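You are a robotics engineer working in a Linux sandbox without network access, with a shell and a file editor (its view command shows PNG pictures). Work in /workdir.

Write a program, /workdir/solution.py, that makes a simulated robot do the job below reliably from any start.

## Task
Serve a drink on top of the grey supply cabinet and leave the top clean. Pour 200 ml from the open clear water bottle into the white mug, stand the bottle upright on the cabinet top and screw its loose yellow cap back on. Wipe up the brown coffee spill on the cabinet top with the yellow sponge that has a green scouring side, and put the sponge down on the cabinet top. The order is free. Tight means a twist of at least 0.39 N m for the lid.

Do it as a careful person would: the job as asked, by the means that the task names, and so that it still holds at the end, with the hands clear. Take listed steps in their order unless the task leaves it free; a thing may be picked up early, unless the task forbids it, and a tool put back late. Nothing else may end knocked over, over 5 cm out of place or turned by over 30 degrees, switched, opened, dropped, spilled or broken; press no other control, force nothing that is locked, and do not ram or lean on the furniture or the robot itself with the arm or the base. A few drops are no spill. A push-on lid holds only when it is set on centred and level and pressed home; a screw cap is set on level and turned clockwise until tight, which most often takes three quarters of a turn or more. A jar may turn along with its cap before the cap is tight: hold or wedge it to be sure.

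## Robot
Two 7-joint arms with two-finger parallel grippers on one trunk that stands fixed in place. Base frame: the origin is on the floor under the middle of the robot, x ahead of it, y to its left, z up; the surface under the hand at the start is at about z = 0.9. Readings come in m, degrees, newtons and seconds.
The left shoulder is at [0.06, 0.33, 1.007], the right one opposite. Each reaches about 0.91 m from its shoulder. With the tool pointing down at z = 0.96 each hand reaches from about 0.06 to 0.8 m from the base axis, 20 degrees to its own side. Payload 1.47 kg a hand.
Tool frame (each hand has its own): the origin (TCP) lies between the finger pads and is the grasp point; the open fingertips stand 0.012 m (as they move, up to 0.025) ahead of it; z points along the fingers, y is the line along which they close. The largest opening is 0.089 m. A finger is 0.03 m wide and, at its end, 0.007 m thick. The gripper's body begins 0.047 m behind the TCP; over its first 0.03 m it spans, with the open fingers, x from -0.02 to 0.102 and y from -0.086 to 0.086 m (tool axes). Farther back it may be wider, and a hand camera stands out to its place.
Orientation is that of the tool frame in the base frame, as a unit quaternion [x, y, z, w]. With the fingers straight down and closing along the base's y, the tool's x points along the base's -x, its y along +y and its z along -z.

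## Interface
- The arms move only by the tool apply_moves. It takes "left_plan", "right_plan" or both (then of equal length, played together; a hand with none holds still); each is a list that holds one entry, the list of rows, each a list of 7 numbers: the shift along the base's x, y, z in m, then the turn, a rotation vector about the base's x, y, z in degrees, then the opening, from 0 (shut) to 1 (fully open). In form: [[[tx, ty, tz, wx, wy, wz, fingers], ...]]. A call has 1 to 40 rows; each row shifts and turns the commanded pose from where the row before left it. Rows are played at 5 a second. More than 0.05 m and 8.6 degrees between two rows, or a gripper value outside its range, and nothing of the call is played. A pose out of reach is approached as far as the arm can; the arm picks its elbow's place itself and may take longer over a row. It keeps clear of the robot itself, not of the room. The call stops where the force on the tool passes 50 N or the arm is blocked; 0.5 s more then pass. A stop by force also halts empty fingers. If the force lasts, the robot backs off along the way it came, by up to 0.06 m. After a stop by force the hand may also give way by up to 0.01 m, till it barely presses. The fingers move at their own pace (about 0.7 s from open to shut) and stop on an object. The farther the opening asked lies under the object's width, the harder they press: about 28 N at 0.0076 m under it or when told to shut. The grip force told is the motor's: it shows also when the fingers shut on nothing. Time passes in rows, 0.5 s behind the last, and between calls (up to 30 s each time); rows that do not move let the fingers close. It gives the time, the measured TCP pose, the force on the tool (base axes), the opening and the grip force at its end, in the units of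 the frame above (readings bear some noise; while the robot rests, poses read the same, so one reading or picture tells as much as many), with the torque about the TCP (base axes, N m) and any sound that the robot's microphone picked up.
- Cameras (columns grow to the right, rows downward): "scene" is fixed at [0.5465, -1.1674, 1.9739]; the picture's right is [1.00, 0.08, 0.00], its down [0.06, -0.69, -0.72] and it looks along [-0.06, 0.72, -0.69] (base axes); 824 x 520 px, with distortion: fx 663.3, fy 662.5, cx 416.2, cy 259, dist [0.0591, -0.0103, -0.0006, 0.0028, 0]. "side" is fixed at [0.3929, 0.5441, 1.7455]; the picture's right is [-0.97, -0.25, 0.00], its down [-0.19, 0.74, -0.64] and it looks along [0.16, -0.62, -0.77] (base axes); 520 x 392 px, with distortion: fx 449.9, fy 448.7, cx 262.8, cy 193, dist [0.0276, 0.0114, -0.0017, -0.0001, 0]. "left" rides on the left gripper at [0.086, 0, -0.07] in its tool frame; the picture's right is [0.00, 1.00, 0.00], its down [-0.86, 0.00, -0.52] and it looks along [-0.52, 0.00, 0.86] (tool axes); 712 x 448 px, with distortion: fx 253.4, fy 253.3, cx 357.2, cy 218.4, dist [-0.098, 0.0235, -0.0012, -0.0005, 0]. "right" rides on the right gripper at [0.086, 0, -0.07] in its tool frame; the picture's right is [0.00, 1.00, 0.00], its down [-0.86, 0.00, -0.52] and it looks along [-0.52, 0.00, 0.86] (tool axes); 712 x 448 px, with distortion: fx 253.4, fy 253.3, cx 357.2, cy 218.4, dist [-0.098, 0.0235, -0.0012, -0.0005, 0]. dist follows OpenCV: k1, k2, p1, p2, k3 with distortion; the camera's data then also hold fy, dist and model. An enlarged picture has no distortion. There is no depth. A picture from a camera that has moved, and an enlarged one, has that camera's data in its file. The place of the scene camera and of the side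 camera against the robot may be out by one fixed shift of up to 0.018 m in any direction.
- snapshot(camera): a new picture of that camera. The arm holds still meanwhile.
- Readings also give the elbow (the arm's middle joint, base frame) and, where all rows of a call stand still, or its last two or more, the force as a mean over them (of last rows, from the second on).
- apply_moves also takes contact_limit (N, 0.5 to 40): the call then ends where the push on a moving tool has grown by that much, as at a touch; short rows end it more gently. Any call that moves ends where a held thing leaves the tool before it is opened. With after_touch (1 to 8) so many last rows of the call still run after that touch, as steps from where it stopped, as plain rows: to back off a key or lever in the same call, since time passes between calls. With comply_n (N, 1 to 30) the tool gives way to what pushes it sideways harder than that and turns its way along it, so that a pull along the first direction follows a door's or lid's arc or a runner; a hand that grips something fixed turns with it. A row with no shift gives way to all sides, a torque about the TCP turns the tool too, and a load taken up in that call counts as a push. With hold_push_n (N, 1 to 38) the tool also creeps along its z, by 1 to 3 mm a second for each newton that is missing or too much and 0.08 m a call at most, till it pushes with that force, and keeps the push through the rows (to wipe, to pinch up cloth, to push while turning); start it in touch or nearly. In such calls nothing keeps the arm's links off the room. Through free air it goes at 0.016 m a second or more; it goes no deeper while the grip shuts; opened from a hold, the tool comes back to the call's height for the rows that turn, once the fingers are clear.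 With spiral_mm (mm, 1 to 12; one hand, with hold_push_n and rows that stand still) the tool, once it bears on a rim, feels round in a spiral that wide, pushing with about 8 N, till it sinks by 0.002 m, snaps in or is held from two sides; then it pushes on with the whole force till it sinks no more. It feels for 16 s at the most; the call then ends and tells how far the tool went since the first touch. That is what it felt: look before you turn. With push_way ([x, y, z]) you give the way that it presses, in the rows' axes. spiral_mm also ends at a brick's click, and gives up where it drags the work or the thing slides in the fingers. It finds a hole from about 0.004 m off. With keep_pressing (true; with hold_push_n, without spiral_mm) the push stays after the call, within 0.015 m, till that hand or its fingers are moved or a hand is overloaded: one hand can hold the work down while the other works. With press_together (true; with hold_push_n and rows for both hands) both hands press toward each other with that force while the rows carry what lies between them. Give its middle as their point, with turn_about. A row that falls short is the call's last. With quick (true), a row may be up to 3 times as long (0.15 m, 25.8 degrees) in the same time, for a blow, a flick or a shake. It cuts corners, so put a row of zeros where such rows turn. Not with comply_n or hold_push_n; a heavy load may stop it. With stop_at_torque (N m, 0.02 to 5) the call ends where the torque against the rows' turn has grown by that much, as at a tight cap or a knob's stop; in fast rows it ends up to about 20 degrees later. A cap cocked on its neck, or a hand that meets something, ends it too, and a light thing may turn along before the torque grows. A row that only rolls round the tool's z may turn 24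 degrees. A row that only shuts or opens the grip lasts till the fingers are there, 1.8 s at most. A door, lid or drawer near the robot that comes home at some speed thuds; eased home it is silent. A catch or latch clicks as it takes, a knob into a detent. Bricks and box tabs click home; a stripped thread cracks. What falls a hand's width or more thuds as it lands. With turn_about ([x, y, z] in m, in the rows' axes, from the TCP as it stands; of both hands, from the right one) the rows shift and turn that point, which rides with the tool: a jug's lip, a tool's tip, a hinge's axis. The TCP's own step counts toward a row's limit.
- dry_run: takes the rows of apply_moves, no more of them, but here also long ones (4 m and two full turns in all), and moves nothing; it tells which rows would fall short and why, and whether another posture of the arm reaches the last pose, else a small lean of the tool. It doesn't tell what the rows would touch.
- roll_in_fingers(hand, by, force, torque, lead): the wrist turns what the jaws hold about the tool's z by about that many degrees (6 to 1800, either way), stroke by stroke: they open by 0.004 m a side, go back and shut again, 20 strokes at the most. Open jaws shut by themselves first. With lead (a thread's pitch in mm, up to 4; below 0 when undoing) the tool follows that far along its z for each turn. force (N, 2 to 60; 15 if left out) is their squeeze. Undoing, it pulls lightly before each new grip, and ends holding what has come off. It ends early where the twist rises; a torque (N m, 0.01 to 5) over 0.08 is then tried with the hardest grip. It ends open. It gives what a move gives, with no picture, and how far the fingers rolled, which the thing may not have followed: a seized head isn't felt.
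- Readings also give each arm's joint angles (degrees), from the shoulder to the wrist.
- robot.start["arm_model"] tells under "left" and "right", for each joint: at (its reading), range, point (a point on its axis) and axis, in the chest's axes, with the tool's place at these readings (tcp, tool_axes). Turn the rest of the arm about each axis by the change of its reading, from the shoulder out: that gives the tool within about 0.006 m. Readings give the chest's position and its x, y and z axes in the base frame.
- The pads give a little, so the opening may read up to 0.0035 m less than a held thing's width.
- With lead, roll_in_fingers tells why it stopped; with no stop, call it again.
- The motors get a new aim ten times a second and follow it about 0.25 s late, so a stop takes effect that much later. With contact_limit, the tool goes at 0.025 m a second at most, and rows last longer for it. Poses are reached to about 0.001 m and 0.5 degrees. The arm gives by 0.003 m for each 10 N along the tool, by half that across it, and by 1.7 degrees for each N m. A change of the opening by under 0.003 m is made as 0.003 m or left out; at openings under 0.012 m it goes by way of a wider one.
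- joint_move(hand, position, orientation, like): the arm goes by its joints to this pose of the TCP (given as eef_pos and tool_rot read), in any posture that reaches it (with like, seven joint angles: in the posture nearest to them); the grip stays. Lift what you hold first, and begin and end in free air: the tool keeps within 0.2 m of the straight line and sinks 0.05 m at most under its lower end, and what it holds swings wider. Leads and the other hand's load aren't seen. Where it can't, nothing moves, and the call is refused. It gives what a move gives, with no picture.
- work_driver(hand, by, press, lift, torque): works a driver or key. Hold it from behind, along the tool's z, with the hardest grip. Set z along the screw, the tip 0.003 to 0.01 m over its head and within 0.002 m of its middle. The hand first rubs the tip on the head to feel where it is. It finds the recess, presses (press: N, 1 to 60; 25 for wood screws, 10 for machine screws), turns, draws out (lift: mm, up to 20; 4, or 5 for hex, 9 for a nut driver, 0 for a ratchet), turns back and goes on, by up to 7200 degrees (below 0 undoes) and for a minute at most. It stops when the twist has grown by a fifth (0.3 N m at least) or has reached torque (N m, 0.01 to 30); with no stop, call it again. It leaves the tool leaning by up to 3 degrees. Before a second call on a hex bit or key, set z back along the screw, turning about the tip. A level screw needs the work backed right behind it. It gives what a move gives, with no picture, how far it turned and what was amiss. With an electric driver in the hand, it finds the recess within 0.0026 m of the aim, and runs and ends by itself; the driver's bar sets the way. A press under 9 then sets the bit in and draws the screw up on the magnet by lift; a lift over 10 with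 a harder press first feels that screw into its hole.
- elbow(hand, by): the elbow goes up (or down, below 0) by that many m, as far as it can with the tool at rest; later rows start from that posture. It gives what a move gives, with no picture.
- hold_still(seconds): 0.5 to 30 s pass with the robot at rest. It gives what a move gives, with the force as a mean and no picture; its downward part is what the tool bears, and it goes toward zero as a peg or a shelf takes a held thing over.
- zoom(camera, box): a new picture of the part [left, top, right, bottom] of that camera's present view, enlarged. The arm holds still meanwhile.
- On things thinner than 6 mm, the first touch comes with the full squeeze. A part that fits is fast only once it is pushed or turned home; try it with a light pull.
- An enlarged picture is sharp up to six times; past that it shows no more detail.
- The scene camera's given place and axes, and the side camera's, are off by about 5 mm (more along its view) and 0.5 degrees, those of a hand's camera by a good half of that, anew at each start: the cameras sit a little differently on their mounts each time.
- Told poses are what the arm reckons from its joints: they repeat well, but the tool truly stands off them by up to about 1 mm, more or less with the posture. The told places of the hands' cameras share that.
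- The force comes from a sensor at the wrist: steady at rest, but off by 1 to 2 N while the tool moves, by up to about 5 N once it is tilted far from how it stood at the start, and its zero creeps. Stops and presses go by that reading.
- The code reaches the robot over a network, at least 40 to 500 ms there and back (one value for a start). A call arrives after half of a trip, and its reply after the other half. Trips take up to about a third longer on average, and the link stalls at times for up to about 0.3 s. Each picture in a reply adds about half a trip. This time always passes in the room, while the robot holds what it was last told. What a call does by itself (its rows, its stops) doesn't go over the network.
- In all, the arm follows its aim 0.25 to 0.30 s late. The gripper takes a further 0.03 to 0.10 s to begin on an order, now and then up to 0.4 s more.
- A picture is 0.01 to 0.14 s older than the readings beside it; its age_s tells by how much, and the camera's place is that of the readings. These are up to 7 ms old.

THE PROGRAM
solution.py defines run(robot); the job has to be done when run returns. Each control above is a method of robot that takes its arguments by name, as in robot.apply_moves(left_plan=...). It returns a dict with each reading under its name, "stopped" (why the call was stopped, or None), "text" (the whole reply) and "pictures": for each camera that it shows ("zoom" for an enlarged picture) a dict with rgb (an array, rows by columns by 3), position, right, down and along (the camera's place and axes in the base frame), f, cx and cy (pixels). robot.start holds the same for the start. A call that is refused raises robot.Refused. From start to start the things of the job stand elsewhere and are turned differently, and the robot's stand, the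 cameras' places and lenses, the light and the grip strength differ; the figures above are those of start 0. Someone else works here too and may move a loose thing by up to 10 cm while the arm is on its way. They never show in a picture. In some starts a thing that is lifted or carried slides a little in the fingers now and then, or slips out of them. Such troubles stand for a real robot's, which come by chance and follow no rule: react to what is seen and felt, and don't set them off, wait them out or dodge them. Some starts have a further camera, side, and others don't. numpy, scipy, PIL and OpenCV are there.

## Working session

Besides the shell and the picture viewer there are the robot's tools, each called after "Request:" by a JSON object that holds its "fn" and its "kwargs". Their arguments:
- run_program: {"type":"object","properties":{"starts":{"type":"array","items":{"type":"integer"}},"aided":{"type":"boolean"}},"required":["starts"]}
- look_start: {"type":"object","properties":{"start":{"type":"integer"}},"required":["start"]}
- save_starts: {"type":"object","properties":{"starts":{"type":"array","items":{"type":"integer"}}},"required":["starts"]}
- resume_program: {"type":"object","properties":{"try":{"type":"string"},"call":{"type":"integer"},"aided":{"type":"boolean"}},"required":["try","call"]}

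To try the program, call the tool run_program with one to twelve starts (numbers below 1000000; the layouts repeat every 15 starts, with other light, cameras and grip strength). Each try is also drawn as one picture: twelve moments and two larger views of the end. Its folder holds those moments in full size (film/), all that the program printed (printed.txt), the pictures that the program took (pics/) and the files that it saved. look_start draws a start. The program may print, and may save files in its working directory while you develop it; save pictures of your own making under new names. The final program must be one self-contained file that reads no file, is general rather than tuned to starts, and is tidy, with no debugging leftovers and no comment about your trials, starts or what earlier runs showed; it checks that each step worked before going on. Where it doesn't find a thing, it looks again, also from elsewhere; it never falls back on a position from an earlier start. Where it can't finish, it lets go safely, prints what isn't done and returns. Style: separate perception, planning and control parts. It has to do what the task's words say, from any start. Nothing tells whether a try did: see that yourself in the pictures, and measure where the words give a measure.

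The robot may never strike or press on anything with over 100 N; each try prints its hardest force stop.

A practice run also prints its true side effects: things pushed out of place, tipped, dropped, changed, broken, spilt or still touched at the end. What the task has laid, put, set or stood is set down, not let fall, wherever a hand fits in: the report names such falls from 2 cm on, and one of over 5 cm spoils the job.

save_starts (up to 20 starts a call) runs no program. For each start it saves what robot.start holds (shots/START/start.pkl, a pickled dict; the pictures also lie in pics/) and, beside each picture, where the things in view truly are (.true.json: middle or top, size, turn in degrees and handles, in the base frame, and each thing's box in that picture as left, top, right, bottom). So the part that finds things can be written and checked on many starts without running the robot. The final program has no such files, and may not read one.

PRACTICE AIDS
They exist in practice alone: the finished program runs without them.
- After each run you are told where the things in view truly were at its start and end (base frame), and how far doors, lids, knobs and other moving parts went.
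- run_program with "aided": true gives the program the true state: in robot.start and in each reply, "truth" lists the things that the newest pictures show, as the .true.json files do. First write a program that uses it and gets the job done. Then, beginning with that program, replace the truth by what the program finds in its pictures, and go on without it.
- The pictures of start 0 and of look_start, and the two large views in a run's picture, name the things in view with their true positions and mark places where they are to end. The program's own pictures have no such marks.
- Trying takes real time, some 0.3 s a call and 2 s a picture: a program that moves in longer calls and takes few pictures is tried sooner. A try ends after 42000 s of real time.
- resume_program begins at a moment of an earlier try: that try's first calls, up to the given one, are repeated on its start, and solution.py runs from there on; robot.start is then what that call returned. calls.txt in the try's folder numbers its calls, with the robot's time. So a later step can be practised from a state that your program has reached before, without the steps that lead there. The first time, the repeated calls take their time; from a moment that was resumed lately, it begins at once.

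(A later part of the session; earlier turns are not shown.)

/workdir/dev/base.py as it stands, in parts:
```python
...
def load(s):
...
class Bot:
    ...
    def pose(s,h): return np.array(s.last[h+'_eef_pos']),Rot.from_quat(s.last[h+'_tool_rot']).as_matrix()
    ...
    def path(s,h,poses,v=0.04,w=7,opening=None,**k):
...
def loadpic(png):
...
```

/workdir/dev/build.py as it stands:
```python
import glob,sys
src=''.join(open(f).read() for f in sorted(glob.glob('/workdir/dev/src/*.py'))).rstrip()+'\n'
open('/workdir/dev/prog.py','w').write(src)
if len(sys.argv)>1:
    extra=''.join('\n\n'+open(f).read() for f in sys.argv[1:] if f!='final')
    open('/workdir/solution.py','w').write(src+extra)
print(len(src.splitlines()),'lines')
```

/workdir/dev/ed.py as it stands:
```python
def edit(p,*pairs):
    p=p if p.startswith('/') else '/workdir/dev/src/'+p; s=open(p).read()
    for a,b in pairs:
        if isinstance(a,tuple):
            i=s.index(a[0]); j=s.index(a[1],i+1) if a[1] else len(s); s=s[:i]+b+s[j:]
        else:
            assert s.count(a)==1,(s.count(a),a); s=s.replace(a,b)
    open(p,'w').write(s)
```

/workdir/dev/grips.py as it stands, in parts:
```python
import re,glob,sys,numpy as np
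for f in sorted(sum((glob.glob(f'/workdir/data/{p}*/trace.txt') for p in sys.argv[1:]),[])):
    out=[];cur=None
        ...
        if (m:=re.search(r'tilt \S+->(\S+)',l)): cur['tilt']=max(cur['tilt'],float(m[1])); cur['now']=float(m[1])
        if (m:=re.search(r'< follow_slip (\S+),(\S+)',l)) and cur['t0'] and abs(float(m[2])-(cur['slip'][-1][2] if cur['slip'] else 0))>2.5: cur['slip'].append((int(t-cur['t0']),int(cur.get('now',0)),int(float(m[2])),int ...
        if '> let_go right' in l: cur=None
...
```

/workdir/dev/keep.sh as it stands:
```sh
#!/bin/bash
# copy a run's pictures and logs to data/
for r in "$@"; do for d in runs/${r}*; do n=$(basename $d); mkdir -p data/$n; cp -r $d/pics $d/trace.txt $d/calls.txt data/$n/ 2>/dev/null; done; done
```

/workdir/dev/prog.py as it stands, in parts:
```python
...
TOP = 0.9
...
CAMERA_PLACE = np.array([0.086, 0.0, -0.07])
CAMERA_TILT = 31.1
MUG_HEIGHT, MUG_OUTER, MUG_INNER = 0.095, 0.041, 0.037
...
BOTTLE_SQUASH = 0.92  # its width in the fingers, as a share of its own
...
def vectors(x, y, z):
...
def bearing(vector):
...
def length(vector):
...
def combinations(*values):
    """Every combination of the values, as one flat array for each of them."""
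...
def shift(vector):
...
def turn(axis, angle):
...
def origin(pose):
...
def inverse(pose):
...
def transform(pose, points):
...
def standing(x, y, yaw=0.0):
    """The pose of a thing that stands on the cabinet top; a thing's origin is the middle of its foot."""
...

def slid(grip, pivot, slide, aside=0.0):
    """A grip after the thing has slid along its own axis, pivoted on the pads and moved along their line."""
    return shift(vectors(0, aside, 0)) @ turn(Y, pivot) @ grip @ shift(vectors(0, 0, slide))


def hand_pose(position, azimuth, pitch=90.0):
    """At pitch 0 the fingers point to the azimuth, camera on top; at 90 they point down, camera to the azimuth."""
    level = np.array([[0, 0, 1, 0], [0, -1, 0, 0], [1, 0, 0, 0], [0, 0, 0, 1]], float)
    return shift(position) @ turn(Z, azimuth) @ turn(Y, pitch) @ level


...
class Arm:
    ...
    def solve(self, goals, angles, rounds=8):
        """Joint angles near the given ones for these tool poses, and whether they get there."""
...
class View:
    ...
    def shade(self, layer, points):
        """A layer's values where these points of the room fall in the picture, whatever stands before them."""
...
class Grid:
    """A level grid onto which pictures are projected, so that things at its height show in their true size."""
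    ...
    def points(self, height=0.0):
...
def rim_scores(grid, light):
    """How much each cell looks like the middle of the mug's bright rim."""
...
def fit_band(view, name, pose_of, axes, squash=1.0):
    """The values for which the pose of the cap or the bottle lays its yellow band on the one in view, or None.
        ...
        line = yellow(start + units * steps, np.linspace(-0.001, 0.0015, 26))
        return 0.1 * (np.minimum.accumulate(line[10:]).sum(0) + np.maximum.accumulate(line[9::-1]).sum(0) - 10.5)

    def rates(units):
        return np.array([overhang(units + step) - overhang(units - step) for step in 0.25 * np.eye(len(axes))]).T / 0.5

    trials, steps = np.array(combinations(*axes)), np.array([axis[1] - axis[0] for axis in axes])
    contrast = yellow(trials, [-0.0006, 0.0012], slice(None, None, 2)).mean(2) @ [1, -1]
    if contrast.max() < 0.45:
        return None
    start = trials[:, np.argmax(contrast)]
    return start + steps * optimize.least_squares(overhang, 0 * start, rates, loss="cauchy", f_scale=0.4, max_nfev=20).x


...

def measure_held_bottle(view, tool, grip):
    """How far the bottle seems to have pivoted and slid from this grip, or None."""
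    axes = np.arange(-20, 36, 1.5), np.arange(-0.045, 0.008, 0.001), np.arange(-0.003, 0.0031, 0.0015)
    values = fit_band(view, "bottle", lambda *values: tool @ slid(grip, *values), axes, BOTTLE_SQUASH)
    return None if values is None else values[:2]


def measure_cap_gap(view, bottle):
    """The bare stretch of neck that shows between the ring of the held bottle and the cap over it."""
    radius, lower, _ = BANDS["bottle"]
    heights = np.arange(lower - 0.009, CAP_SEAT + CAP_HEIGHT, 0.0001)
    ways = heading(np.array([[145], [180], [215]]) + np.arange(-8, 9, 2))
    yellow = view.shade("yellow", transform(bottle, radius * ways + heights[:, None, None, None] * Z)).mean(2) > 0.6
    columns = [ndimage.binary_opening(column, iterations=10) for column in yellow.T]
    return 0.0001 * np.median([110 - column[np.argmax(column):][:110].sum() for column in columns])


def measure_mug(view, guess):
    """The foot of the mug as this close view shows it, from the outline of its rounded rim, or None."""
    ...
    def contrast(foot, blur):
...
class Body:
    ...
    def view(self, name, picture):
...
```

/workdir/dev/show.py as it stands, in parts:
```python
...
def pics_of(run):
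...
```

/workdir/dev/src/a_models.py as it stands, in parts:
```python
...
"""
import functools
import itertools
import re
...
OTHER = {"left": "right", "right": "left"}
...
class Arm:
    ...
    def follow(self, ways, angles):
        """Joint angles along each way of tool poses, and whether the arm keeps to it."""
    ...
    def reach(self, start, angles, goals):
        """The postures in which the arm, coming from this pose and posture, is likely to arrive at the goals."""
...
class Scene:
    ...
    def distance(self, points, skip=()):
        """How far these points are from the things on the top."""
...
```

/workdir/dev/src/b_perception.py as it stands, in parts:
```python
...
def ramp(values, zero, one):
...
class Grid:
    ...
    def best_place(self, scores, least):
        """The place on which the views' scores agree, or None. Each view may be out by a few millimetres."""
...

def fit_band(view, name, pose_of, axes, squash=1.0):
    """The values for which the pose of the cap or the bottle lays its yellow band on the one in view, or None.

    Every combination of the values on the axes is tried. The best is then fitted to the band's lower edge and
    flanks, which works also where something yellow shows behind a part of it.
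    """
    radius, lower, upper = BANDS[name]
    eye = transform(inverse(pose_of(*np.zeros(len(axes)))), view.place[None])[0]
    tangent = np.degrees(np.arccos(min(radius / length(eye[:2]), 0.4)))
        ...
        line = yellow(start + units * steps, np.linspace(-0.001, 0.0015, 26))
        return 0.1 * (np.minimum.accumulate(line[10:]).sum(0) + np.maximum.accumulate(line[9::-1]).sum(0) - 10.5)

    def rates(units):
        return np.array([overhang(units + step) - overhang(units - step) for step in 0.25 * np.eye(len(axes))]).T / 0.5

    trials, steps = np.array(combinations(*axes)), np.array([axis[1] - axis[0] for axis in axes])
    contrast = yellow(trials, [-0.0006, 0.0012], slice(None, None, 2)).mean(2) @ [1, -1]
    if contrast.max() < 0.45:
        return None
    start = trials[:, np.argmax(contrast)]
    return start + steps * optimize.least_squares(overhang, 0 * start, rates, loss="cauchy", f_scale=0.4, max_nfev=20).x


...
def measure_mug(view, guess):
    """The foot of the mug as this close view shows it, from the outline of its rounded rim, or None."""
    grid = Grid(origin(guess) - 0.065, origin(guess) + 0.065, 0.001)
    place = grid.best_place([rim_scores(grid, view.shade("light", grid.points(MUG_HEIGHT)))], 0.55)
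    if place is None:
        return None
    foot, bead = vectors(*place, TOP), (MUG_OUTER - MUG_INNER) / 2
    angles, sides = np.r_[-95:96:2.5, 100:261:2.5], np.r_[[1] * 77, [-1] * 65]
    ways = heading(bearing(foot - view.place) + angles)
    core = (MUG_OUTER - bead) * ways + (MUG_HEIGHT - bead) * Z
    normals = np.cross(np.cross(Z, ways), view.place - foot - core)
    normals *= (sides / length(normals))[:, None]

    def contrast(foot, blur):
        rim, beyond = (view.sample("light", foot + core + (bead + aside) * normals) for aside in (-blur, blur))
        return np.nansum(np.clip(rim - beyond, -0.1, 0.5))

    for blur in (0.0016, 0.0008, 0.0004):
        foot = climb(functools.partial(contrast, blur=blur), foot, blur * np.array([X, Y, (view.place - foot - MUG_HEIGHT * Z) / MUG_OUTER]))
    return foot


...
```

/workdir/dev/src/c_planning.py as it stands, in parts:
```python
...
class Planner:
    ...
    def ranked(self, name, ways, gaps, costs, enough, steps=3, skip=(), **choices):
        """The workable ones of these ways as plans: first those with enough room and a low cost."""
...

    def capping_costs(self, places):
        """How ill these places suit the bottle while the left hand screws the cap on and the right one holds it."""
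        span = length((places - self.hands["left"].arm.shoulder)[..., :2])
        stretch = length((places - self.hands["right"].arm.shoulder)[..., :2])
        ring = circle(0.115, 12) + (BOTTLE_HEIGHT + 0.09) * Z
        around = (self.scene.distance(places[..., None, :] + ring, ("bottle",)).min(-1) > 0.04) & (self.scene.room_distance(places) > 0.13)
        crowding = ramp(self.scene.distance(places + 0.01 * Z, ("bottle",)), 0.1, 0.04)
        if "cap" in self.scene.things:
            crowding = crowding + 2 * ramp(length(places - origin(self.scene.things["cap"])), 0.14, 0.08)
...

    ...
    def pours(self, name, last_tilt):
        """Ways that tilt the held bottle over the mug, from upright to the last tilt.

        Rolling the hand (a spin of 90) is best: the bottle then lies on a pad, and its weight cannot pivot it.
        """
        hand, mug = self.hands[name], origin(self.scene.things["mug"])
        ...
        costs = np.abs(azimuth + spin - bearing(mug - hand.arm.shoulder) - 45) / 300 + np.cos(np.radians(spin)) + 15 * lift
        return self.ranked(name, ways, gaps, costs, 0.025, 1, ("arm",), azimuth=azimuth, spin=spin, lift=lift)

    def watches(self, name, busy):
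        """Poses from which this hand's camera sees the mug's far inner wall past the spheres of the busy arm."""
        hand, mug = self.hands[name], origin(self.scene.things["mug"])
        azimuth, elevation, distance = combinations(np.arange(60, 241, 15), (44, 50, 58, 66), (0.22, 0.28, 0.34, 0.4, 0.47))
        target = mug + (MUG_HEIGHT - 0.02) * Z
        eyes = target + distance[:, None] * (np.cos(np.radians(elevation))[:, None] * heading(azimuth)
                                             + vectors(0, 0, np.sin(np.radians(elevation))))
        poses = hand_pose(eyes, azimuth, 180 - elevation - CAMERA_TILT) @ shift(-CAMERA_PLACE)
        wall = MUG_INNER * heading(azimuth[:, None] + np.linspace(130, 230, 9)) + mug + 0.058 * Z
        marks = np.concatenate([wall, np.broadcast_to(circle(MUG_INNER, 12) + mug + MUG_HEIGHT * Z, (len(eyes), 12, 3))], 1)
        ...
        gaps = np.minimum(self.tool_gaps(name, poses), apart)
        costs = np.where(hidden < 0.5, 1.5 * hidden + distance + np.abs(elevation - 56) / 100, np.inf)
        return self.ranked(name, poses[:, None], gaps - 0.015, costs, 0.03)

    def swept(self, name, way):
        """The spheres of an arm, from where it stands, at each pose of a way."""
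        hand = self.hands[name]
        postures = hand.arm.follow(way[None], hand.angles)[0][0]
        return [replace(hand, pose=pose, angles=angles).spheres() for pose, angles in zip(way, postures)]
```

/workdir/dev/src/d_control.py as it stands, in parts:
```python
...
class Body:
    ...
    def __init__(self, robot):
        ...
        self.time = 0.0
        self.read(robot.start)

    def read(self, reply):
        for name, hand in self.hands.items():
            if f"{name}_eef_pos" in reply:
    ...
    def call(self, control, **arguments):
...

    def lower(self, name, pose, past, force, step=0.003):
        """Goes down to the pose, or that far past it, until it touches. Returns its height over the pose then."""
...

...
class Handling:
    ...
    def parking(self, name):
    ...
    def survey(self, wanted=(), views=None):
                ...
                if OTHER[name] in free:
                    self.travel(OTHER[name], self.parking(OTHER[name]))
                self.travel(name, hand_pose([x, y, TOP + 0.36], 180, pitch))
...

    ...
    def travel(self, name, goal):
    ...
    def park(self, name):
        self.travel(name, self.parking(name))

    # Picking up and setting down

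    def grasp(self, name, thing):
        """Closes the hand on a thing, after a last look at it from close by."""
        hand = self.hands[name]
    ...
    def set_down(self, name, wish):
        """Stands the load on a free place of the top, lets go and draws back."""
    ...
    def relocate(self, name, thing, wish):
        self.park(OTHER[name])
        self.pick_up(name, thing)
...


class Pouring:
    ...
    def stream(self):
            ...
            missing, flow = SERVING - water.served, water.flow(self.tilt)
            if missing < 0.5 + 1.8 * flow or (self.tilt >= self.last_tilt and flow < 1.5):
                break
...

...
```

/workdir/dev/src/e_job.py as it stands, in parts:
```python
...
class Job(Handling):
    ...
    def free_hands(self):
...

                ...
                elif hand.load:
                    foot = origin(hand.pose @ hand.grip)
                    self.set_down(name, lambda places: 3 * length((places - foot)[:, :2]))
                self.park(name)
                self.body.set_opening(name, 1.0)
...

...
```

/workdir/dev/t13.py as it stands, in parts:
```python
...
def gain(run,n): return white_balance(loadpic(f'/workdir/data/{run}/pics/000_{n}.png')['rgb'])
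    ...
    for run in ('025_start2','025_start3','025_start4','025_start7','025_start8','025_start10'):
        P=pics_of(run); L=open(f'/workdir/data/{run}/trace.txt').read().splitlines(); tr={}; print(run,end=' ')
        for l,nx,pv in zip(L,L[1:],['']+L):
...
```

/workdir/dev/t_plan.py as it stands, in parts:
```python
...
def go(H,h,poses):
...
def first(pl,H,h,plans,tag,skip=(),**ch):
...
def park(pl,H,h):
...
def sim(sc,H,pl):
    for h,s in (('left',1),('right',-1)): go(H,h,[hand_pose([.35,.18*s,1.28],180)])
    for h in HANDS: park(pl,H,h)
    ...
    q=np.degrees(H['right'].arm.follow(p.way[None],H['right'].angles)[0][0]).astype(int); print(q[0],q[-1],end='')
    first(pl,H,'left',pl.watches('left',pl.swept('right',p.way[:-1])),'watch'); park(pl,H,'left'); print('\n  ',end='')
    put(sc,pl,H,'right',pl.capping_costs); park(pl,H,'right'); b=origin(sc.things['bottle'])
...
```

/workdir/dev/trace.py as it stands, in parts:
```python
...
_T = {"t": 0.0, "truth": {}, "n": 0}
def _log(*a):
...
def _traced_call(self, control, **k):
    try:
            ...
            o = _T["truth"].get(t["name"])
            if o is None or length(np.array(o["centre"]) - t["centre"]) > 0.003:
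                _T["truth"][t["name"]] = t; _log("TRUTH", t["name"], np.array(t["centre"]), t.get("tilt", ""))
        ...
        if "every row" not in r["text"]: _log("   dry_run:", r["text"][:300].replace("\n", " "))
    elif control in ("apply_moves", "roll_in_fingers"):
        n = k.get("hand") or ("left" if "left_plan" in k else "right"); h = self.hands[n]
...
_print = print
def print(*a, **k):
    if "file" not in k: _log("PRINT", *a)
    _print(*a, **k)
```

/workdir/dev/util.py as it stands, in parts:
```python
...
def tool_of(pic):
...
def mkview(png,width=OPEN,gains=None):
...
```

```bash
cd /workdir/dev; cat > /tmp/e.py <<'E'
import sys; sys.path.insert(0,'/workdir/dev')
from ed import edit
edit('c_planning.py',
("""        azimuth, elevation, distance = combinations(np.arange(60, 241, 15), (44, 50, 58, 66), (0.22, 0.28, 0.34, 0.4, 0.47))
""","""        azimuth, elevation, distance, upright = combinations(np.arange(60, 241, 15), (44, 50, 58, 66),
                                                             (0.22, 0.28, 0.34, 0.4, 0.47), (False, True))
"""),
("""        poses = hand_pose(eyes, azimuth, 180 - elevation - CAMERA_TILT) @ shift(-CAMERA_PLACE)
""","""        pitch = np.where(upright, elevation + 20, 180 - elevation) - CAMERA_TILT
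        poses = hand_pose(eyes, azimuth + 180 * upright, pitch) @ shift(-CAMERA_PLACE)
"""),
("1.5 * hidden + distance + np.abs(elevation - 56) / 100,","1.5 * hidden + distance + np.abs(elevation - 56) / 100 + 0.05 * upright,"))
edit('/workdir/dev/t_plan.py',("""    first(pl,H,'left',pl.watches('left',pl.swept('right',p.way[:-1])),'watch');""","""    w=first(pl,H,'left',pl.watches('left',pl.swept('right',p.way[:-1])),'watch'); e=transform(w.way[0],CAMERA_PLACE[None])[0]-origin(sc.things['mug'])-.075*Z; print('eye az%.0f el%.0f d%.2f'%(bearing(e),np.degrees(np.arcsin(e[2]/length(e))),length(e)),np.degrees(H['left'].angles).astype(int),end='');"""),
("go(H,h,[hand_pose([.35,.18*s,1.28],180)])","H[h].pose=hand_pose([.35,.18*s,1.28],180); H[h].angles=H[h].arm.solve(H[h].pose[None],np.radians([[60,-16,-22,80,-8,115,-143.]]),30)[0][0]"))
E
python /tmp/e.py; python build.py; (python t_plan.py 0 2 3 4 6 > /tmp/a.txt & python t_plan.py 8 9 11 12 > /tmp/b.txt; wait); cat /tmp/a.txt /tmp/b.txt | grep -E "pour|FAIL|!!|no route" | sed -E 's/^.*watch/watch/; s/ +/ /g'; python -c "
from util import *
d,_=load(8); print(d['left_eef_pos'],d['left_tool_rot'],d['right_eef_pos'])"
```

```text
1757 lines
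watch[0,1] [0.53 0.23 1.03] az-90 p39 [] g58 0.1s;eye az90 el50 d0.22 [ 63 13 -80 112 60 91 -122]
watch[0,1] [0.42 0.08 1.3 ] az-45 p55 [] g102 0.1s;eye az135 el66 d0.47 [ 24 -24 4 99 11 71 -16]
watch[0,1] [0.55 0.11 1.3 ] az-45 p55 [] g102 0.0s;eye az135 el66 d0.47 [ 43 -4 -23 80 12 71 -25]
watch[0,1] [0.53 0.04 1.3 ] az-30 p55 [] g97 0.1s;eye az150 el66 d0.47 [23 -5 7 82 0 67 1]
watch[0,1] [0.47 0.03 1.3 ] az-15 p55 [] g98 0.0s;eye az165 el66 d0.47 [ 12 -11 24 87 -8 71 23]
watch[0,1] [ 0.46 -0.02 1.3 ] az-15 p55 [] g98 0.1s;eye az165 el66 d0.47 [ 16 -4 29 79 -16 74 32]
watch[0,1] [0.53 0.19 1.08] az-75 p39 [] g68 0.1s;eye az105 el50 d0.28 [ 27 -9 -27 121 51 63 -98]
watch[0,1] [0.4 0.09 1.3 ] az-15 p55 [] g97 0.1s;eye az165 el66 d0.47 [ 0 -31 26 100 6 73 11]
watch[0,1] [0.48 0.19 1.08] az-75 p39 [] g68 0.1s;eye az105 el50 d0.28 [ 39 -24 -36 132 41 56 -91]
[0.5004, 0.056, 1.2239] [0.0, 1.0, 0.0, 0.0] [0.3227, -0.222, 1.2725]
```

```bash
cd /workdir/dev; cat > /tmp/e.py <<'E'
import sys; sys.path.insert(0,'/workdir/dev')
from ed import edit
edit('a_models.py',
(("def slid(","def hand_pose("),'''def slid(grip, pivot, slide, sag=0.0):
    """A grip after the thing has slid along its own axis, pivoted on the pads and sagged toward one of them."""
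    return turn(Z, sag) @ turn(Y, pivot) @ grip @ shift(vectors(0, 0, slide))


'''))
edit('b_perception.py',
(("def measure_held_bottle(","def measure_cap_gap("),'''def measure_held_bottle(view, tool, grip):
    """How far the bottle seems to have pivoted, slid and sagged from this grip, or None."""
    axes = np.arange(-20, 36, 1.5), np.arange(-0.028, 0.008, 0.001), np.arange(-6, 6.1, 1.0)
    return fit_band(view, "bottle", lambda *values: tool @ slid(grip, *values), axes, BOTTLE_SQUASH)


'''))
E
python /tmp/e.py; python build.py; cat > t19.py <<'E'
from t13 import *
import prog,inspect,os
src=inspect.getsource(prog.fit_band)
exec(src.replace('    if contrast.max() < 0.45','    fit_band.c=contrast.max()\n    if contrast.max() < 0.3'),prog.__dict__)
for d in sorted(sum((glob.glob(f'/workdir/data/{p}*') for p in sys.argv[1:]),[])):
    run=os.path.basename(d); P=pics_of(run); g=gain(run,'right'); out=[]; last=None; G=None
    for l in open(d+'/trace.txt'):
        if (m:=re.match(r'\[(\d+) \S+ > sight_from_side right 0.022',l)):
            T=tool_of(loadpic(P[int(m[1])+1])); G=inverse(T)@standing(*origin(T)[:2],bearing(T[:3,0]+T[:3,2]))
        if '> follow_slip right' in l: c=int(l[1:].split()[0])+1
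        elif '> follow_slip' in l: c=None
        if (m:=re.search(r'< follow_slip (\S+),(\S+)',l)) and c and c in P and m[0]!=last:
            last=m[0]; t=time.time(); r=prog.measure_held_bottle(mkview(P[c],gains=g),tool_of(loadpic(P[c])),G); t=time.time()-t
            out.append(f'{c}:{prog.fit_band.c:.2f}'+('' if r is None else '(%.0f,%.0f,%.0f)'%(r[0],r[1]*1e3,r[2])))
    print(run[3:],*out[:9])
print(t)
E
python t19.py 028 026_start1
```

```text
1756 lines
_start11 75:1.00(2,1,1) 84:1.00(12,1,1) 129:0.93(-2,-0,1) 140:0.49(34,-1,-2) 145:0.68(33,1,2) 152:0.69(32,2,2) 153:0.69(32,3,2) 158:0.69(33,2,2) 205:1.00(2,0,1)
_start12 72:0.95(-1,1,2)
_start13 74:0.95(-5,-7,-2) 112:0.97(-5,-7,-2) 332:0.93(-5,-7,-2) 339:0.90(-3,-9,-2)
_start14 39:0.77(-8,-2,1) 172:1.00(3,-2,1) 186:0.45(23,-16,4) 193:0.67(31,-5,1) 200:0.85(29,-6,2) 246:1.00(0,-1,1) 299:1.00(2,-4,1)
_start11 76:0.99(2,0,1) 79:1.00(8,1,1)
_start13 75:0.87(-7,-2,-2) 78:0.85(25,-4,-2) 84:0.74(25,-4,-3) 129:0.89(-5,-2,-2)
_start20 71:0.94(-5,-3,-2) 103:0.94(-5,-3,-2) 121:0.96(3,-4,-2)
_start23 23:0.99(-2,-4,1) 101:0.48(-7,-28,5) 107:0.50(8,-22,3) 114:0.48(10,-21,3) 120:0.68(26,-4,1) 178:0.93(-4,-4,0) 181:0.42(19,-22,3) 186:0.49(7,-24,4) 193:0.49(5,-25,4)
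_start27 73:0.90(0,-3,-0) 76:0.44(35,-16,-1) 82:0.45(23,-24,-1) 89:0.45(31,-17,-1) 100:0.45(23,-24,-1) 102:0.45(23,-24,-1) 107:0.45(29,-18,-1) 118:0.47(16,-1,-3) 120:0.46(14,-6,-4)
_start29 23:0.98(2,4,-2) 105:0.49(32,1,-2) 111:0.61(30,4,-2) 118:0.55(20,-9,-5) 124:0.56(20,-9,-5) 130:0.56(20,-9,-5) 136:0.55(20,-9,-5) 137:0.55(21,-9,-5) 145:0.51(20,-9,-5)
_start30 76:0.91(-4,-1,1) 79:0.73(27,-3,1) 92:0.81(26,-3,1) 142:0.93(-1,-1,1) 145:0.97(5,-1,0)
_start31 75:0.97(3,3,2) 78:0.57(14,-15,6) 84:0.45(28,-4,3) 91:0.49(-20,-26,0) 97:0.73(26,2,2) 105:0.85(26,2,2) 111:0.78(26,2,2) 117:0.82(26,2,2) 123:0.83(26,2,2)
0.19682908058166504
```

```bash
cd /workdir/dev; cat > /tmp/e.py <<'E'
import sys; sys.path.insert(0,'/workdir/dev')
from ed import edit
edit('b_perception.py',
("def fit_band(view, name, pose_of, axes, squash=1.0):","def fit_band(view, name, pose_of, axes, squash=1.0, least=0.45):"),
("    if contrast.max() < 0.45:","    if contrast.max() < least:"),
("axes, BOTTLE_SQUASH)","axes, BOTTLE_SQUASH, 0.63)"))
edit('c_planning.py',
("""        return self.ranked(name, ways, gaps, costs, 0.025, 1, ("arm",), azimuth=azimuth, spin=spin, lift=lift)
""","""        plans = self.ranked(name, ways, gaps, costs, 0.025, 1, ("arm",), azimuth=azimuth, spin=spin, lift=lift)
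        return (plan for plan in plans if any(self.watches(OTHER[name], self.swept(name, plan.way[:-1]))))
"""),
("""        \"\"\"Ways that tilt the held bottle over the mug, from upright to the last tilt.
""","""        \"\"\"Ways that tilt the held bottle over the mug up to the last tilt, and leave the other hand a view into it.
"""),
("""        \"\"\"The spheres of an arm, from where it stands, at each pose of a way.\"\"\"
        hand = self.hands[name]
        postures = hand.arm.follow(way[None], hand.angles)[0][0]
""","""        \"\"\"The spheres of an arm at each pose of a way.\"\"\"
        hand = self.hands[name]
        postures = hand.arm.follow(way[None], hand.arm.reach(hand.pose, hand.angles, way[:1]))[0][0]
"""),
("""    def capping_costs(self, places):""","""    def crowding(self, places):
        return ramp(self.scene.distance(places + 0.01 * Z, ("bottle",)), 0.1, 0.04)

    def resting_costs(self, name, places):
        \"\"\"How ill these places suit a load that is set down only to be taken anew.\"\"\"
        hand = self.hands[name]
        stretch, way = (length((places - point)[..., :2]) for point in (hand.arm.shoulder, origin(hand.pose)))
        return 2 * self.crowding(places) + ramp(stretch, 0.48, 0.62) + way

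    def capping_costs(self, places):"""),
("""        crowding = ramp(self.scene.distance(places + 0.01 * Z, ("bottle",)), 0.1, 0.04)
""","""        crowding = self.crowding(places)
"""))
edit('d_control.py',
("""        self.read(robot.start)

""","""        self.read(robot.start)
        self.postures = {name: hand.angles for name, hand in self.hands.items()}

"""),
("""    def lower(self, name, pose""",'''    def unwind(self, name):
        """Brings the arm back near its first posture, with the tool where it is, if its joints have drifted far."""
        hand = self.hands[name]
        if np.degrees(np.abs(hand.angles - self.postures[name]).max()) > 75:
            self.call("joint_move", hand=name, position=origin(hand.pose).tolist(), like=np.degrees(self.postures[name]).tolist(),
                      orientation=Rotation.from_matrix(hand.pose[:3, :3]).as_quat().tolist())

    def lower(self, name, pose'''),
("""        self.travel(name, self.parking(name))

    # Picking""","""        self.travel(name, self.parking(name))
        if not self.hands[name].load:
            with contextlib.suppress(Trouble):
                self.body.unwind(name)

    # Picking"""),
("""                    self.travel(OTHER[name], self.parking(OTHER[name]))""","""                    self.park(OTHER[name])"""))
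edit('a_models.py',("import functools\n","import contextlib\nimport functools\n"))
edit('e_job.py',
("""                    foot = origin(hand.pose @ hand.grip)
                    self.set_down(name, lambda places: 3 * length((places - foot)[:, :2]))
""","""                    self.set_down(name, functools.partial(self.planner.resting_costs, name))
"""))
edit('/workdir/dev/trace.py',('("apply_moves", "roll_in_fingers"):','("apply_moves", "roll_in_fingers", "joint_move"):\n        if control == "joint_move": _log("JOINT_MOVE", r["text"][:200].replace("\\n", " "))'),
('''length(np.array(o["centre"]) - t["centre"]) > 0.003:''','''length(np.array(o["centre"]) - t["centre"]) > 0.002 or abs(o.get("tilt", 0) - t.get("tilt", 0)) > 1.5:'''),
("""    if "file" not in k: _log("PRINT", *a)
""","""    if "file" not in k:
        _log("PRINT", *a)
        if a == _T.get("last"): return _print("^")
        _T["last"] = a
"""))
E
python /tmp/e.py; python build.py trace.py; python t_plan.py 6 | cut -c1-200
```

```text
1777 lines
6: sponge[0,1] [0.4  0.11 0.93] az-80 p90 [1.0] g96 0.1s; wipe[0,1] [0.39 0.02 0.93] az-105 p90 [] g34 0.1s; put[0,1] [0.4  0.11 0.93] az-105 p90 [] g111 0.1s;
   bottle[0,3] [ 0.51 -0.13  1.01] az65 p-0 [1.0] g54 0.3s; pour[0,1] [ 0.57 -0.01  1.11] az71 p0 [-10.0, 90.0, 0.0] g13 0.5s;[ 121  -26  -96  115   86   47 -125] [ 133  -36 -109  117   87   46  -41] 
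   put[0,1] [ 0.35 -0.    1.01] az80 p-0 [] g42 0.2s; cap[0,3] [ 0.43 -0.12  0.93] az180 p90 [0.6] g50 0.2s; bottle[0,1] [ 0.35 -0.    1.01] az90 p-0 [1.0] g40 0.1s;
```

Request:
{"fn": "run_program", "kwargs": {"starts": [13,23,29,31], "aided": true}}

```text
start 13: the program crashed; ended at 400 s after 230 calls; force stops 0; side effects: water bottle is still touched; water bottle/cap is still touched; picture: runs/029_start13/film.png
truly, at the start (base frame, m): water bottle middle [0.556, -0.106, 1.006], turned -115.0 degrees; mug middle [0.53, 0.038, 0.947], turned 90.0 degrees; supply cabinet top top [0.523, -0.18, 0.9], turned -90.0 degrees; sponge middle [0.412, 0.122, 0.916]; spray bottle trigger middle [0.62, 0.147, 1.125], turned to -0.0 degrees (shut 0.0, open 20.0); lid middle [0.43, -0.12, 0.906], turned 90.0 degrees; spray bottle middle [0.62, 0.11, 1.035], turned -90.0 degrees; dust cloth middle [0.519, -0.349, 0.903], its own corners [[0.674, -0.508, 0.903], [0.677, -0.205, 0.903], [0.373, -0.197, 0.904], [0.371, -0.499, 0.904]], 100% lying open
truly, at the end (base frame, m): water bottle middle [0.346, -0.001, 1.007], turned -94.0 degrees; mug middle [0.53, 0.038, 0.947], turned 90.0 degrees; supply cabinet top top [0.523, -0.18, 0.9], turned -90.0 degrees; sponge middle [0.396, 0.108, 0.916]; lid middle [0.343, -0.004, 1.125], turned -33.0 degrees; spray bottle middle [0.62, 0.11, 1.035], turned -90.0 degrees; spray bottle trigger middle [0.62, 0.147, 1.125], turned to -0.0 degrees (shut 0.0, open 20.0); dust cloth middle [0.519, -0.349, 0.903], its own corners [[0.674, -0.508, 0.903], [0.677, -0.205, 0.903], [0.373, -0.197, 0.904], [0.371, -0.499, 0.904]], 100% lying open
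truly, parts that move: spray bottle trigger turns from 0 (shut) to 20 (open) degrees: -0 at the start, -0 to -0 on the way, -0 at the end
pour: level 207 weighed 205 total 368->334 63s grip 15.7
checked 208
miss [0.4 0.1]
Traceback (most recent call last):
  File "solution.py", line 1774, in run
    undone = Job(robot).carry_out()
  File "solution.py", line 1558, in carry_out
    return [purpose for purpose, step in steps.items() if not self.attempt(step, purpose)]
                                                              ~~~~~~~~~~~~^^^^^^^^^^^^^^^
  File "solution.py", line 1567, in attempt
    step()
    ~~~~^^
  File "solution.py", line 1818, in g
    r = f(self, *a, **k)
  File "solution.py", line 1697, in close_bottle
    self.set_cap_on("left", "right")
    ~~~~~~~~~~~~~~~^^^^^^^^^^^^^^^^^
  File "solution.py", line 1818, in g
    r = f(self, *a, **k)
  File "solution.py", line 1736, in set_cap_on
    aim = shift(next_aim(misses)) @ rim
                ~~~~~~~~^^^^^^^^
  File "solution.py", line 1848, in next_aim
    if m: print("miss", (m[-1][:2] * 1e3).round(1))
          ~~~~~^^^^^^^^^^^^^^^^^^^^^^^^^^^^^^^^^^^^
  File "solution.py", line 1854, in print
    if a == _T.get("last"): return _print("^")
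       ^^^^^^^^^^^^^^^^^^^
ValueError: The truth value of an array with more than one element is ambiguous. Use a.any() or a.all()

start 23: the program ran to its end; ended at 352 s after 249 calls; force stops 0; side effects: none; picture: runs/029_start23/film.png
truly, at the start (base frame, m): water bottle middle [0.333, -0.136, 1.006], turned -175.0 degrees; mug middle [0.68, -0.098, 0.947], turned -85.0 degrees; supply cabinet top top [0.523, -0.23, 0.9], turned -90.0 degrees; sponge middle [0.394, 0.064, 0.916]; spray bottle trigger middle [0.62, 0.097, 1.125], turned to -0.0 degrees (shut 0.0, open 20.0); spray bottle middle [0.62, 0.06, 1.035], turned -90.0 degrees; lid middle [0.43, -0.17, 0.906], turned 90.0 degrees
truly, at the end (base frame, m): water bottle middle [0.349, -0.056, 1.006], turned -105.0 degrees; mug middle [0.68, -0.098, 0.947], turned -85.0 degrees; supply cabinet top top [0.523, -0.23, 0.9], turned -90.0 degrees; sponge middle [0.373, 0.057, 0.916]; lid middle [0.349, -0.056, 1.11], turned -143.0 degrees; spray bottle trigger middle [0.62, 0.097, 1.125], turned to -0.0 degrees (shut 0.0, open 20.0); dust cloth middle [0.519, -0.399, 0.903], its own corners [[0.674, -0.558, 0.903], [0.677, -0.255, 0.903], [0.373, -0.247, 0.904], [0.371, -0.549, 0.904]], 100% lying open
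truly, parts that move: spray bottle trigger turns from 0 (shut) to 20 (open) degrees: -0 at the start, -0 to -0 on the way, -0 at the end
pour: level 198 weighed 193 total 321->311 50s grip 15.6
checked 198
roll (219.0, 0.5655)
gap 1.6
The job is done.

start 29: the program ran to its end; ended at 435 s after 269 calls; force stops 0; side effects: none; picture: runs/029_start29/film.png
truly, at the start (base frame, m): water bottle middle [0.355, -0.086, 1.006], turned 91.0 degrees; mug middle [0.53, 0.038, 0.947], turned 90.0 degrees; supply cabinet top top [0.523, -0.18, 0.9], turned -90.0 degrees; sponge middle [0.4, 0.11, 0.916]; spray bottle trigger middle [0.62, 0.147, 1.125], turned to -0.0 degrees (shut 0.0, open 20.0); lid middle [0.43, -0.12, 0.906], turned 90.0 degrees
truly, at the end (base frame, m): water bottle middle [0.343, -0.005, 1.006], turned 133.0 degrees; mug middle [0.53, 0.038, 0.947], turned 90.0 degrees; supply cabinet top top [0.523, -0.18, 0.9], turned -90.0 degrees; sponge middle [0.38, 0.105, 0.916]; lid middle [0.343, -0.005, 1.11], turned 40.0 degrees; spray bottle trigger middle [0.62, 0.147, 1.125], turned to -0.0 degrees (shut 0.0, open 20.0); dust cloth middle [0.519, -0.349, 0.903], its own corners [[0.674, -0.508, 0.903], [0.677, -0.205, 0.903], [0.373, -0.197, 0.904], [0.371, -0.499, 0.904]], 100% lying open
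truly, parts that move: spray bottle trigger turns from 0 (shut) to 20 (open) degrees: -0 at the start, -0 to -0 on the way, -0 at the end
pour: level 205 weighed 218 total 380->362 56s grip 15.1
checked 207
miss [-0.  -0.2]
roll (237.0, 0.5655)
gap 2.0
The job is done.

start 31: the program ran to its end; ended at 561 s after 409 calls; force stops 0; side effects: none; picture: runs/029_start31/film.png
truly, at the start (base frame, m): water bottle middle [0.537, -0.092, 1.006], turned 162.0 degrees; mug middle [0.501, 0.105, 0.947], turned 88.0 degrees; supply cabinet top top [0.523, -0.18, 0.9], turned -90.0 degrees; sponge middle [0.4, 0.11, 0.916]; spray bottle trigger middle [0.62, 0.147, 1.125], turned to -0.0 degrees (shut 0.0, open 20.0); lid middle [0.43, -0.12, 0.906], turned 90.0 degrees; spray bottle middle [0.62, 0.11, 1.035], turned -90.0 degrees; dust cloth middle [0.519, -0.349, 0.903], its own corners [[0.674, -0.508, 0.903], [0.677, -0.205, 0.903], [0.373, -0.197, 0.904], [0.371, -0.499, 0.904]], 100% lying open
truly, at the end (base frame, m): water bottle middle [0.349, -0.01, 1.006], turned -78.0 degrees; mug middle [0.501, 0.105, 0.947], turned 88.0 degrees; supply cabinet top top [0.523, -0.18, 0.9], turned -90.0 degrees; sponge middle [0.385, 0.117, 0.916]; lid middle [0.349, -0.01, 1.11], turned 56.0 degrees; spray bottle trigger middle [0.62, 0.147, 1.125], turned to -0.0 degrees (shut 0.0, open 20.0); dust cloth middle [0.519, -0.349, 0.903], its own corners [[0.674, -0.508, 0.903], [0.677, -0.205, 0.903], [0.373, -0.197, 0.904], [0.371, -0.499, 0.904]], 100% lying open
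truly, parts that move: spray bottle trigger turns from 0 (shut) to 20 (open) degrees: -0 at the start, -0 to -0 on the way, -0 at the end
pour: level 2 weighed 53 total 319->319 16s grip 16.1
Trouble in pouring 200 ml: the mug is not where it was.
pour: level 22 weighed 21 total 364->364 18s grip 15.2
Trouble in pouring 200 ml: the mug is not where it was.
pour: level 75 weighed 107 total 337->327 22s grip 15.5
Trouble in pouring 200 ml: the mug is not where it was.
pour: level 197 weighed 215 total 371->343 41s grip 15.1
checked 197
roll (219.0, 0.5655)
gap 1.9
The job is done.
```

```bash
cd /workdir; dev/keep.sh 029; ls data/029_start31/pics | wc -l; sed -i 's/if a == _T.get("last"): return _print("^")/if str(a) == _T.get("last"): return _print("^")/; s/_T\["last"\] = a$/_T["last"] = str(a)/' dev/trace.py; cd dev; python grips.py 029; grep -E "! (read_level|make_sure)|JOINT_MOVE|REFUSED" ../data/029*/trace.txt | cut -c9-190; grep -A3 "a view into" ../data/029_start31/trace.txt | grep "< start_on" | cut -c1-80
```

```text
288
029_start13 h114 9>17N/58.7 T91 (29,69,3,3)
029_start23 h114 7>16N/58.1 T92 
029_start29 h114 7>15N/57.7 T90 (25,68,2,0)
029_start31 h114 10>16N/57.1 T83  | h114 8>15N/56.3 T83  | h114 9>16N/57.1 T87 (27,85,3,1)(40,0,0,0) | h114 7>16N/56.3 T91 (25,83,4,1)(27,86,0,0)(31,88,4,0)
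029_start13/trace.txt:[53 117s] JOINT_MOVE t: 116.6 left_eef_pos: [0.3, 0.34, 1.28] left_tool_rot: [0.002, 1.0, -0.003, 0.002] left_force: [-0.2, 0.4, -0.1] left_ft_torque: [-0.06, -
029_start23/trace.txt:[76 121s] JOINT_MOVE t: 121.4 left_eef_pos: [0.3001, 0.3405, 1.2802] left_tool_rot: [-0.002, 1.0, -0.003, 0.0] left_force: [0.2, 0.4, 0.3] left_ft_torque: [-0.0
029_start29/trace.txt:[78 145s] JOINT_MOVE t: 145.1 left_eef_pos: [0.3008, 0.3412, 1.2787] left_tool_rot: [-0.004, 1.0, -0.006, -0.001] left_force: [-0.1, -0.1, 0.1] left_ft_torque: 
029_start31/trace.txt:[55 100s] JOINT_MOVE t: 100.0 left_eef_pos: [0.3004, 0.3398, 1.2809] left_tool_rot: [-0.003, 1.0, -0.001, -0.001] left_force: [-0.3, 0.0, -0.1] left_ft_torque: 
029_start31/trace.txt:[83 142s] ! read_level the mug is not where it was
029_start31/trace.txt:[140 216s] ! read_level the mug is not where it was
029_start31/trace.txt:[204 296s] ! read_level the mug is not where it was
[73 130s] < start_on [0.5006 0.231  1.0326]{}
[127 202s] < start_on [0.464  0.2262 1.0326]{}
[185 278s] < start_on [0.5006 0.2311 1.0326]{}
[247 354s] < start_on [0.4542 0.2634 1.0786]{}
[332 443s] < start_on [0.4417 0.1069 1.1438]{}
```

```bash
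cd /workdir/dev; python show.py 029_start31 3 420 79 83 140 204 280 029_start23 135; cat > t17.py <<'E'
from t13 import *
import os
for d in sorted(sum((glob.glob(f'/workdir/data/{p}*') for p in sys.argv[1:]),[])):
    run=os.path.basename(d); P=pics_of(run); g=gain(run,'left'); out=[]
    for l in open(d+'/trace.txt'):
        if '< survey' in l and (m:=re.search(r'mug:\[(.*?)\]',l)): mug=standing(*np.array(m[1].split(),float)[:2])
        if 'a view into' in l: out.append([])
        if (m:=re.match(r'\[(\d+) \S+ > read_level',l)):
            c=int(m[1])+1; v=mkview(P[c],gains=g)
            grid = Grid(origin(mug) - 0.065, origin(mug) + 0.065, 0.001); sc=np.nanmax(rim_scores(grid, v.shade('light',grid.points(MUG_HEIGHT))))
            f=measure_mug(v,mug); sight = origin(mug) + MUG_HEIGHT * Z - v.place
            out[-1].append((sc,)+((99,99) if f is None else (1e3*length(f - origin(mug) - sight * (f[2] - TOP) / sight[2]),1e3*(f[2]-TOP))))
    print(run,*['n%d s%.2f off%.0f-%.0f z%.0f..%.0f |'%(len(o),o[:,0].min(),o[:,1].min(),o[:,1].max(),o[:,2].min(),o[:,2].max()) for o in map(np.array,out) if len(o)])
E
python t17.py 029
```

```text
029_start13 n12 s0.86 off5-5 z-1..0 | n1 s0.94 off5-5 z-1..-1 |
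029_start23 n18 s0.88 off3-3 z-13..-11 | n1 s0.96 off4-4 z-3..-3 |
029_start29 n13 s0.71 off6-6 z-7..-6 | n1 s0.90 off4-4 z-4..-4 |
029_start31 n2 s0.55 off2-99 z-7..99 | n3 s0.54 off3-99 z-7..99 | n5 s0.59 off2-99 z-6..99 | n11 s0.69 off3-3 z-8..-7 | n1 s0.94 off4-4 z-6..-6 |Traceback (most recent call last):
  File "/workdir/dev/show.py", line 14, in <module>
    i=cv2.imread(pics_of(run)[int(c)]); i=cv2.resize(i,(w,int(i.shape[0]*w/i.shape[1])),interpolation=cv2.INTER_AREA)
                 ~~~~~~~~~~~~^^^^^^^^
KeyError: 280
```

View /workdir/view/a.png

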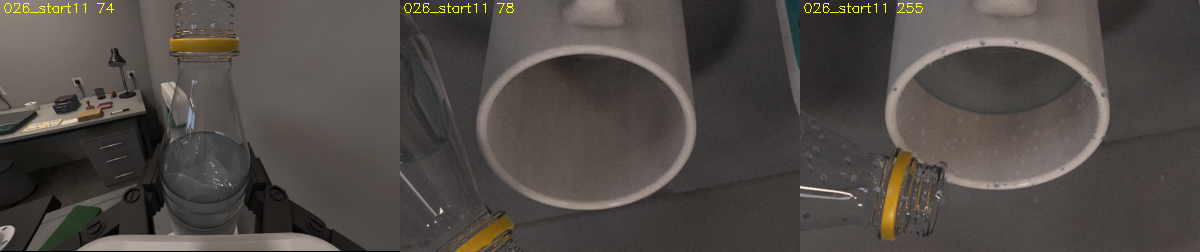

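```bash
cd /workdir/dev; rl(){ grep "> read_level" ../data/$1/trace.txt | tail -$2 | head -1 | sed -E 's/^\[([0-9]+) .*/\1/' | awk '{print $1+1}'; }; python show.py 029_start31 3 420 83 204 $(rl 029_start31 3) 029_start23 $(rl 029_start23 3) 029_start13 $(rl 029_start13 3) 029_start29 $(rl 029_start29 2)
```

```text
(no output)
```

View /workdir/view/a.png

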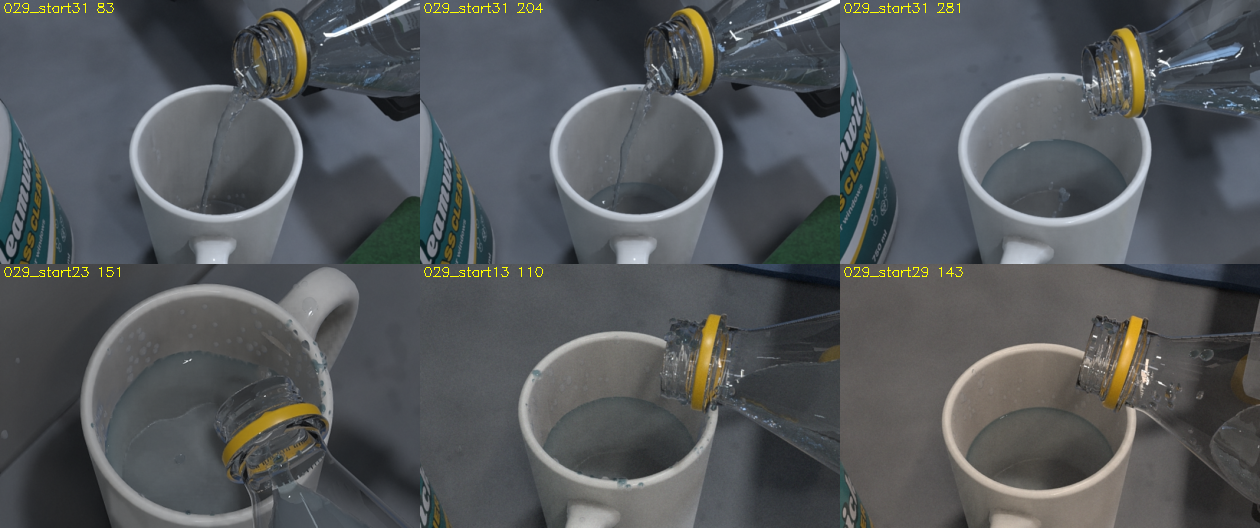

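```bash
cd /workdir/dev; cat > t20.py <<'E'
from t13 import *
for run,cs,m in (('029_start31',(83,204,281),(.5,.086)),('029_start23',(151,),(.678,-.079)),('029_start13',(110,),(.53,.019)),('029_start29',(143,),(.53,.019)),('026_start11',(78,255),(.618,.029))):
    P=pics_of(run); g=gain(run,'left')
    for c in cs:
        v=mkview(P[c],gains=g); grid=Grid(np.array(m)-.15,np.array(m)+.15,.001); sc=rim_scores(grid,v.shade('light',grid.points(MUG_HEIGHT))); d=np.hypot(grid.x-m[0],grid.y-m[1])
        print(c,'%.2f/%.2f'%(np.nanmax(sc[d<.018]),np.nanmax(sc[d>.02])),end=' | ')
E
python t20.py; cat > /tmp/e.py <<'E'
import sys; sys.path.insert(0,'/workdir/dev')
from ed import edit
edit('b_perception.py',("grid.points(MUG_HEIGHT)))], 0.55)","grid.points(MUG_HEIGHT)))], 0.38)"))
edit('d_control.py',("0.5 + 1.8 * flow","0.5 + 2.6 * flow"))
E
python /tmp/e.py; python build.py trace.py
```

```text
83 0.51/0.42 | 204 0.56/0.43 | 281 0.74/0.35 | 151 0.88/0.31 | 110 0.90/0.41 | 143 0.87/0.34 | 78 1.00/0.40 | 255 0.93/0.32 | 1777 lines
```

```bash
cd /workdir/dev; cat > /tmp/e.py <<'E'
import sys; sys.path.insert(0,'/workdir/dev')
from ed import edit
edit('b_perception.py',("""    place = grid.best_place([rim_scores(grid, view.shade("light", grid.points(MUG_HEIGHT)))], 0.38)
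""","""    scores = [rim_scores(grid, read("light", grid.points(MUG_HEIGHT))) for read in (view.sample, view.shade)]
    place = grid.best_place([np.fmax(*scores)], 0.45)
"""))
E
python /tmp/e.py; python build.py trace.py; python t17.py 029_start31
```

```text
1778 lines
029_start31 n2 s0.55 off2-2 z-7..-7 | n3 s0.54 off3-3 z-7..-6 | n5 s0.59 off2-2 z-6..-6 | n11 s0.69 off3-3 z-8..-7 | n1 s0.94 off4-4 z-6..-6 |
```

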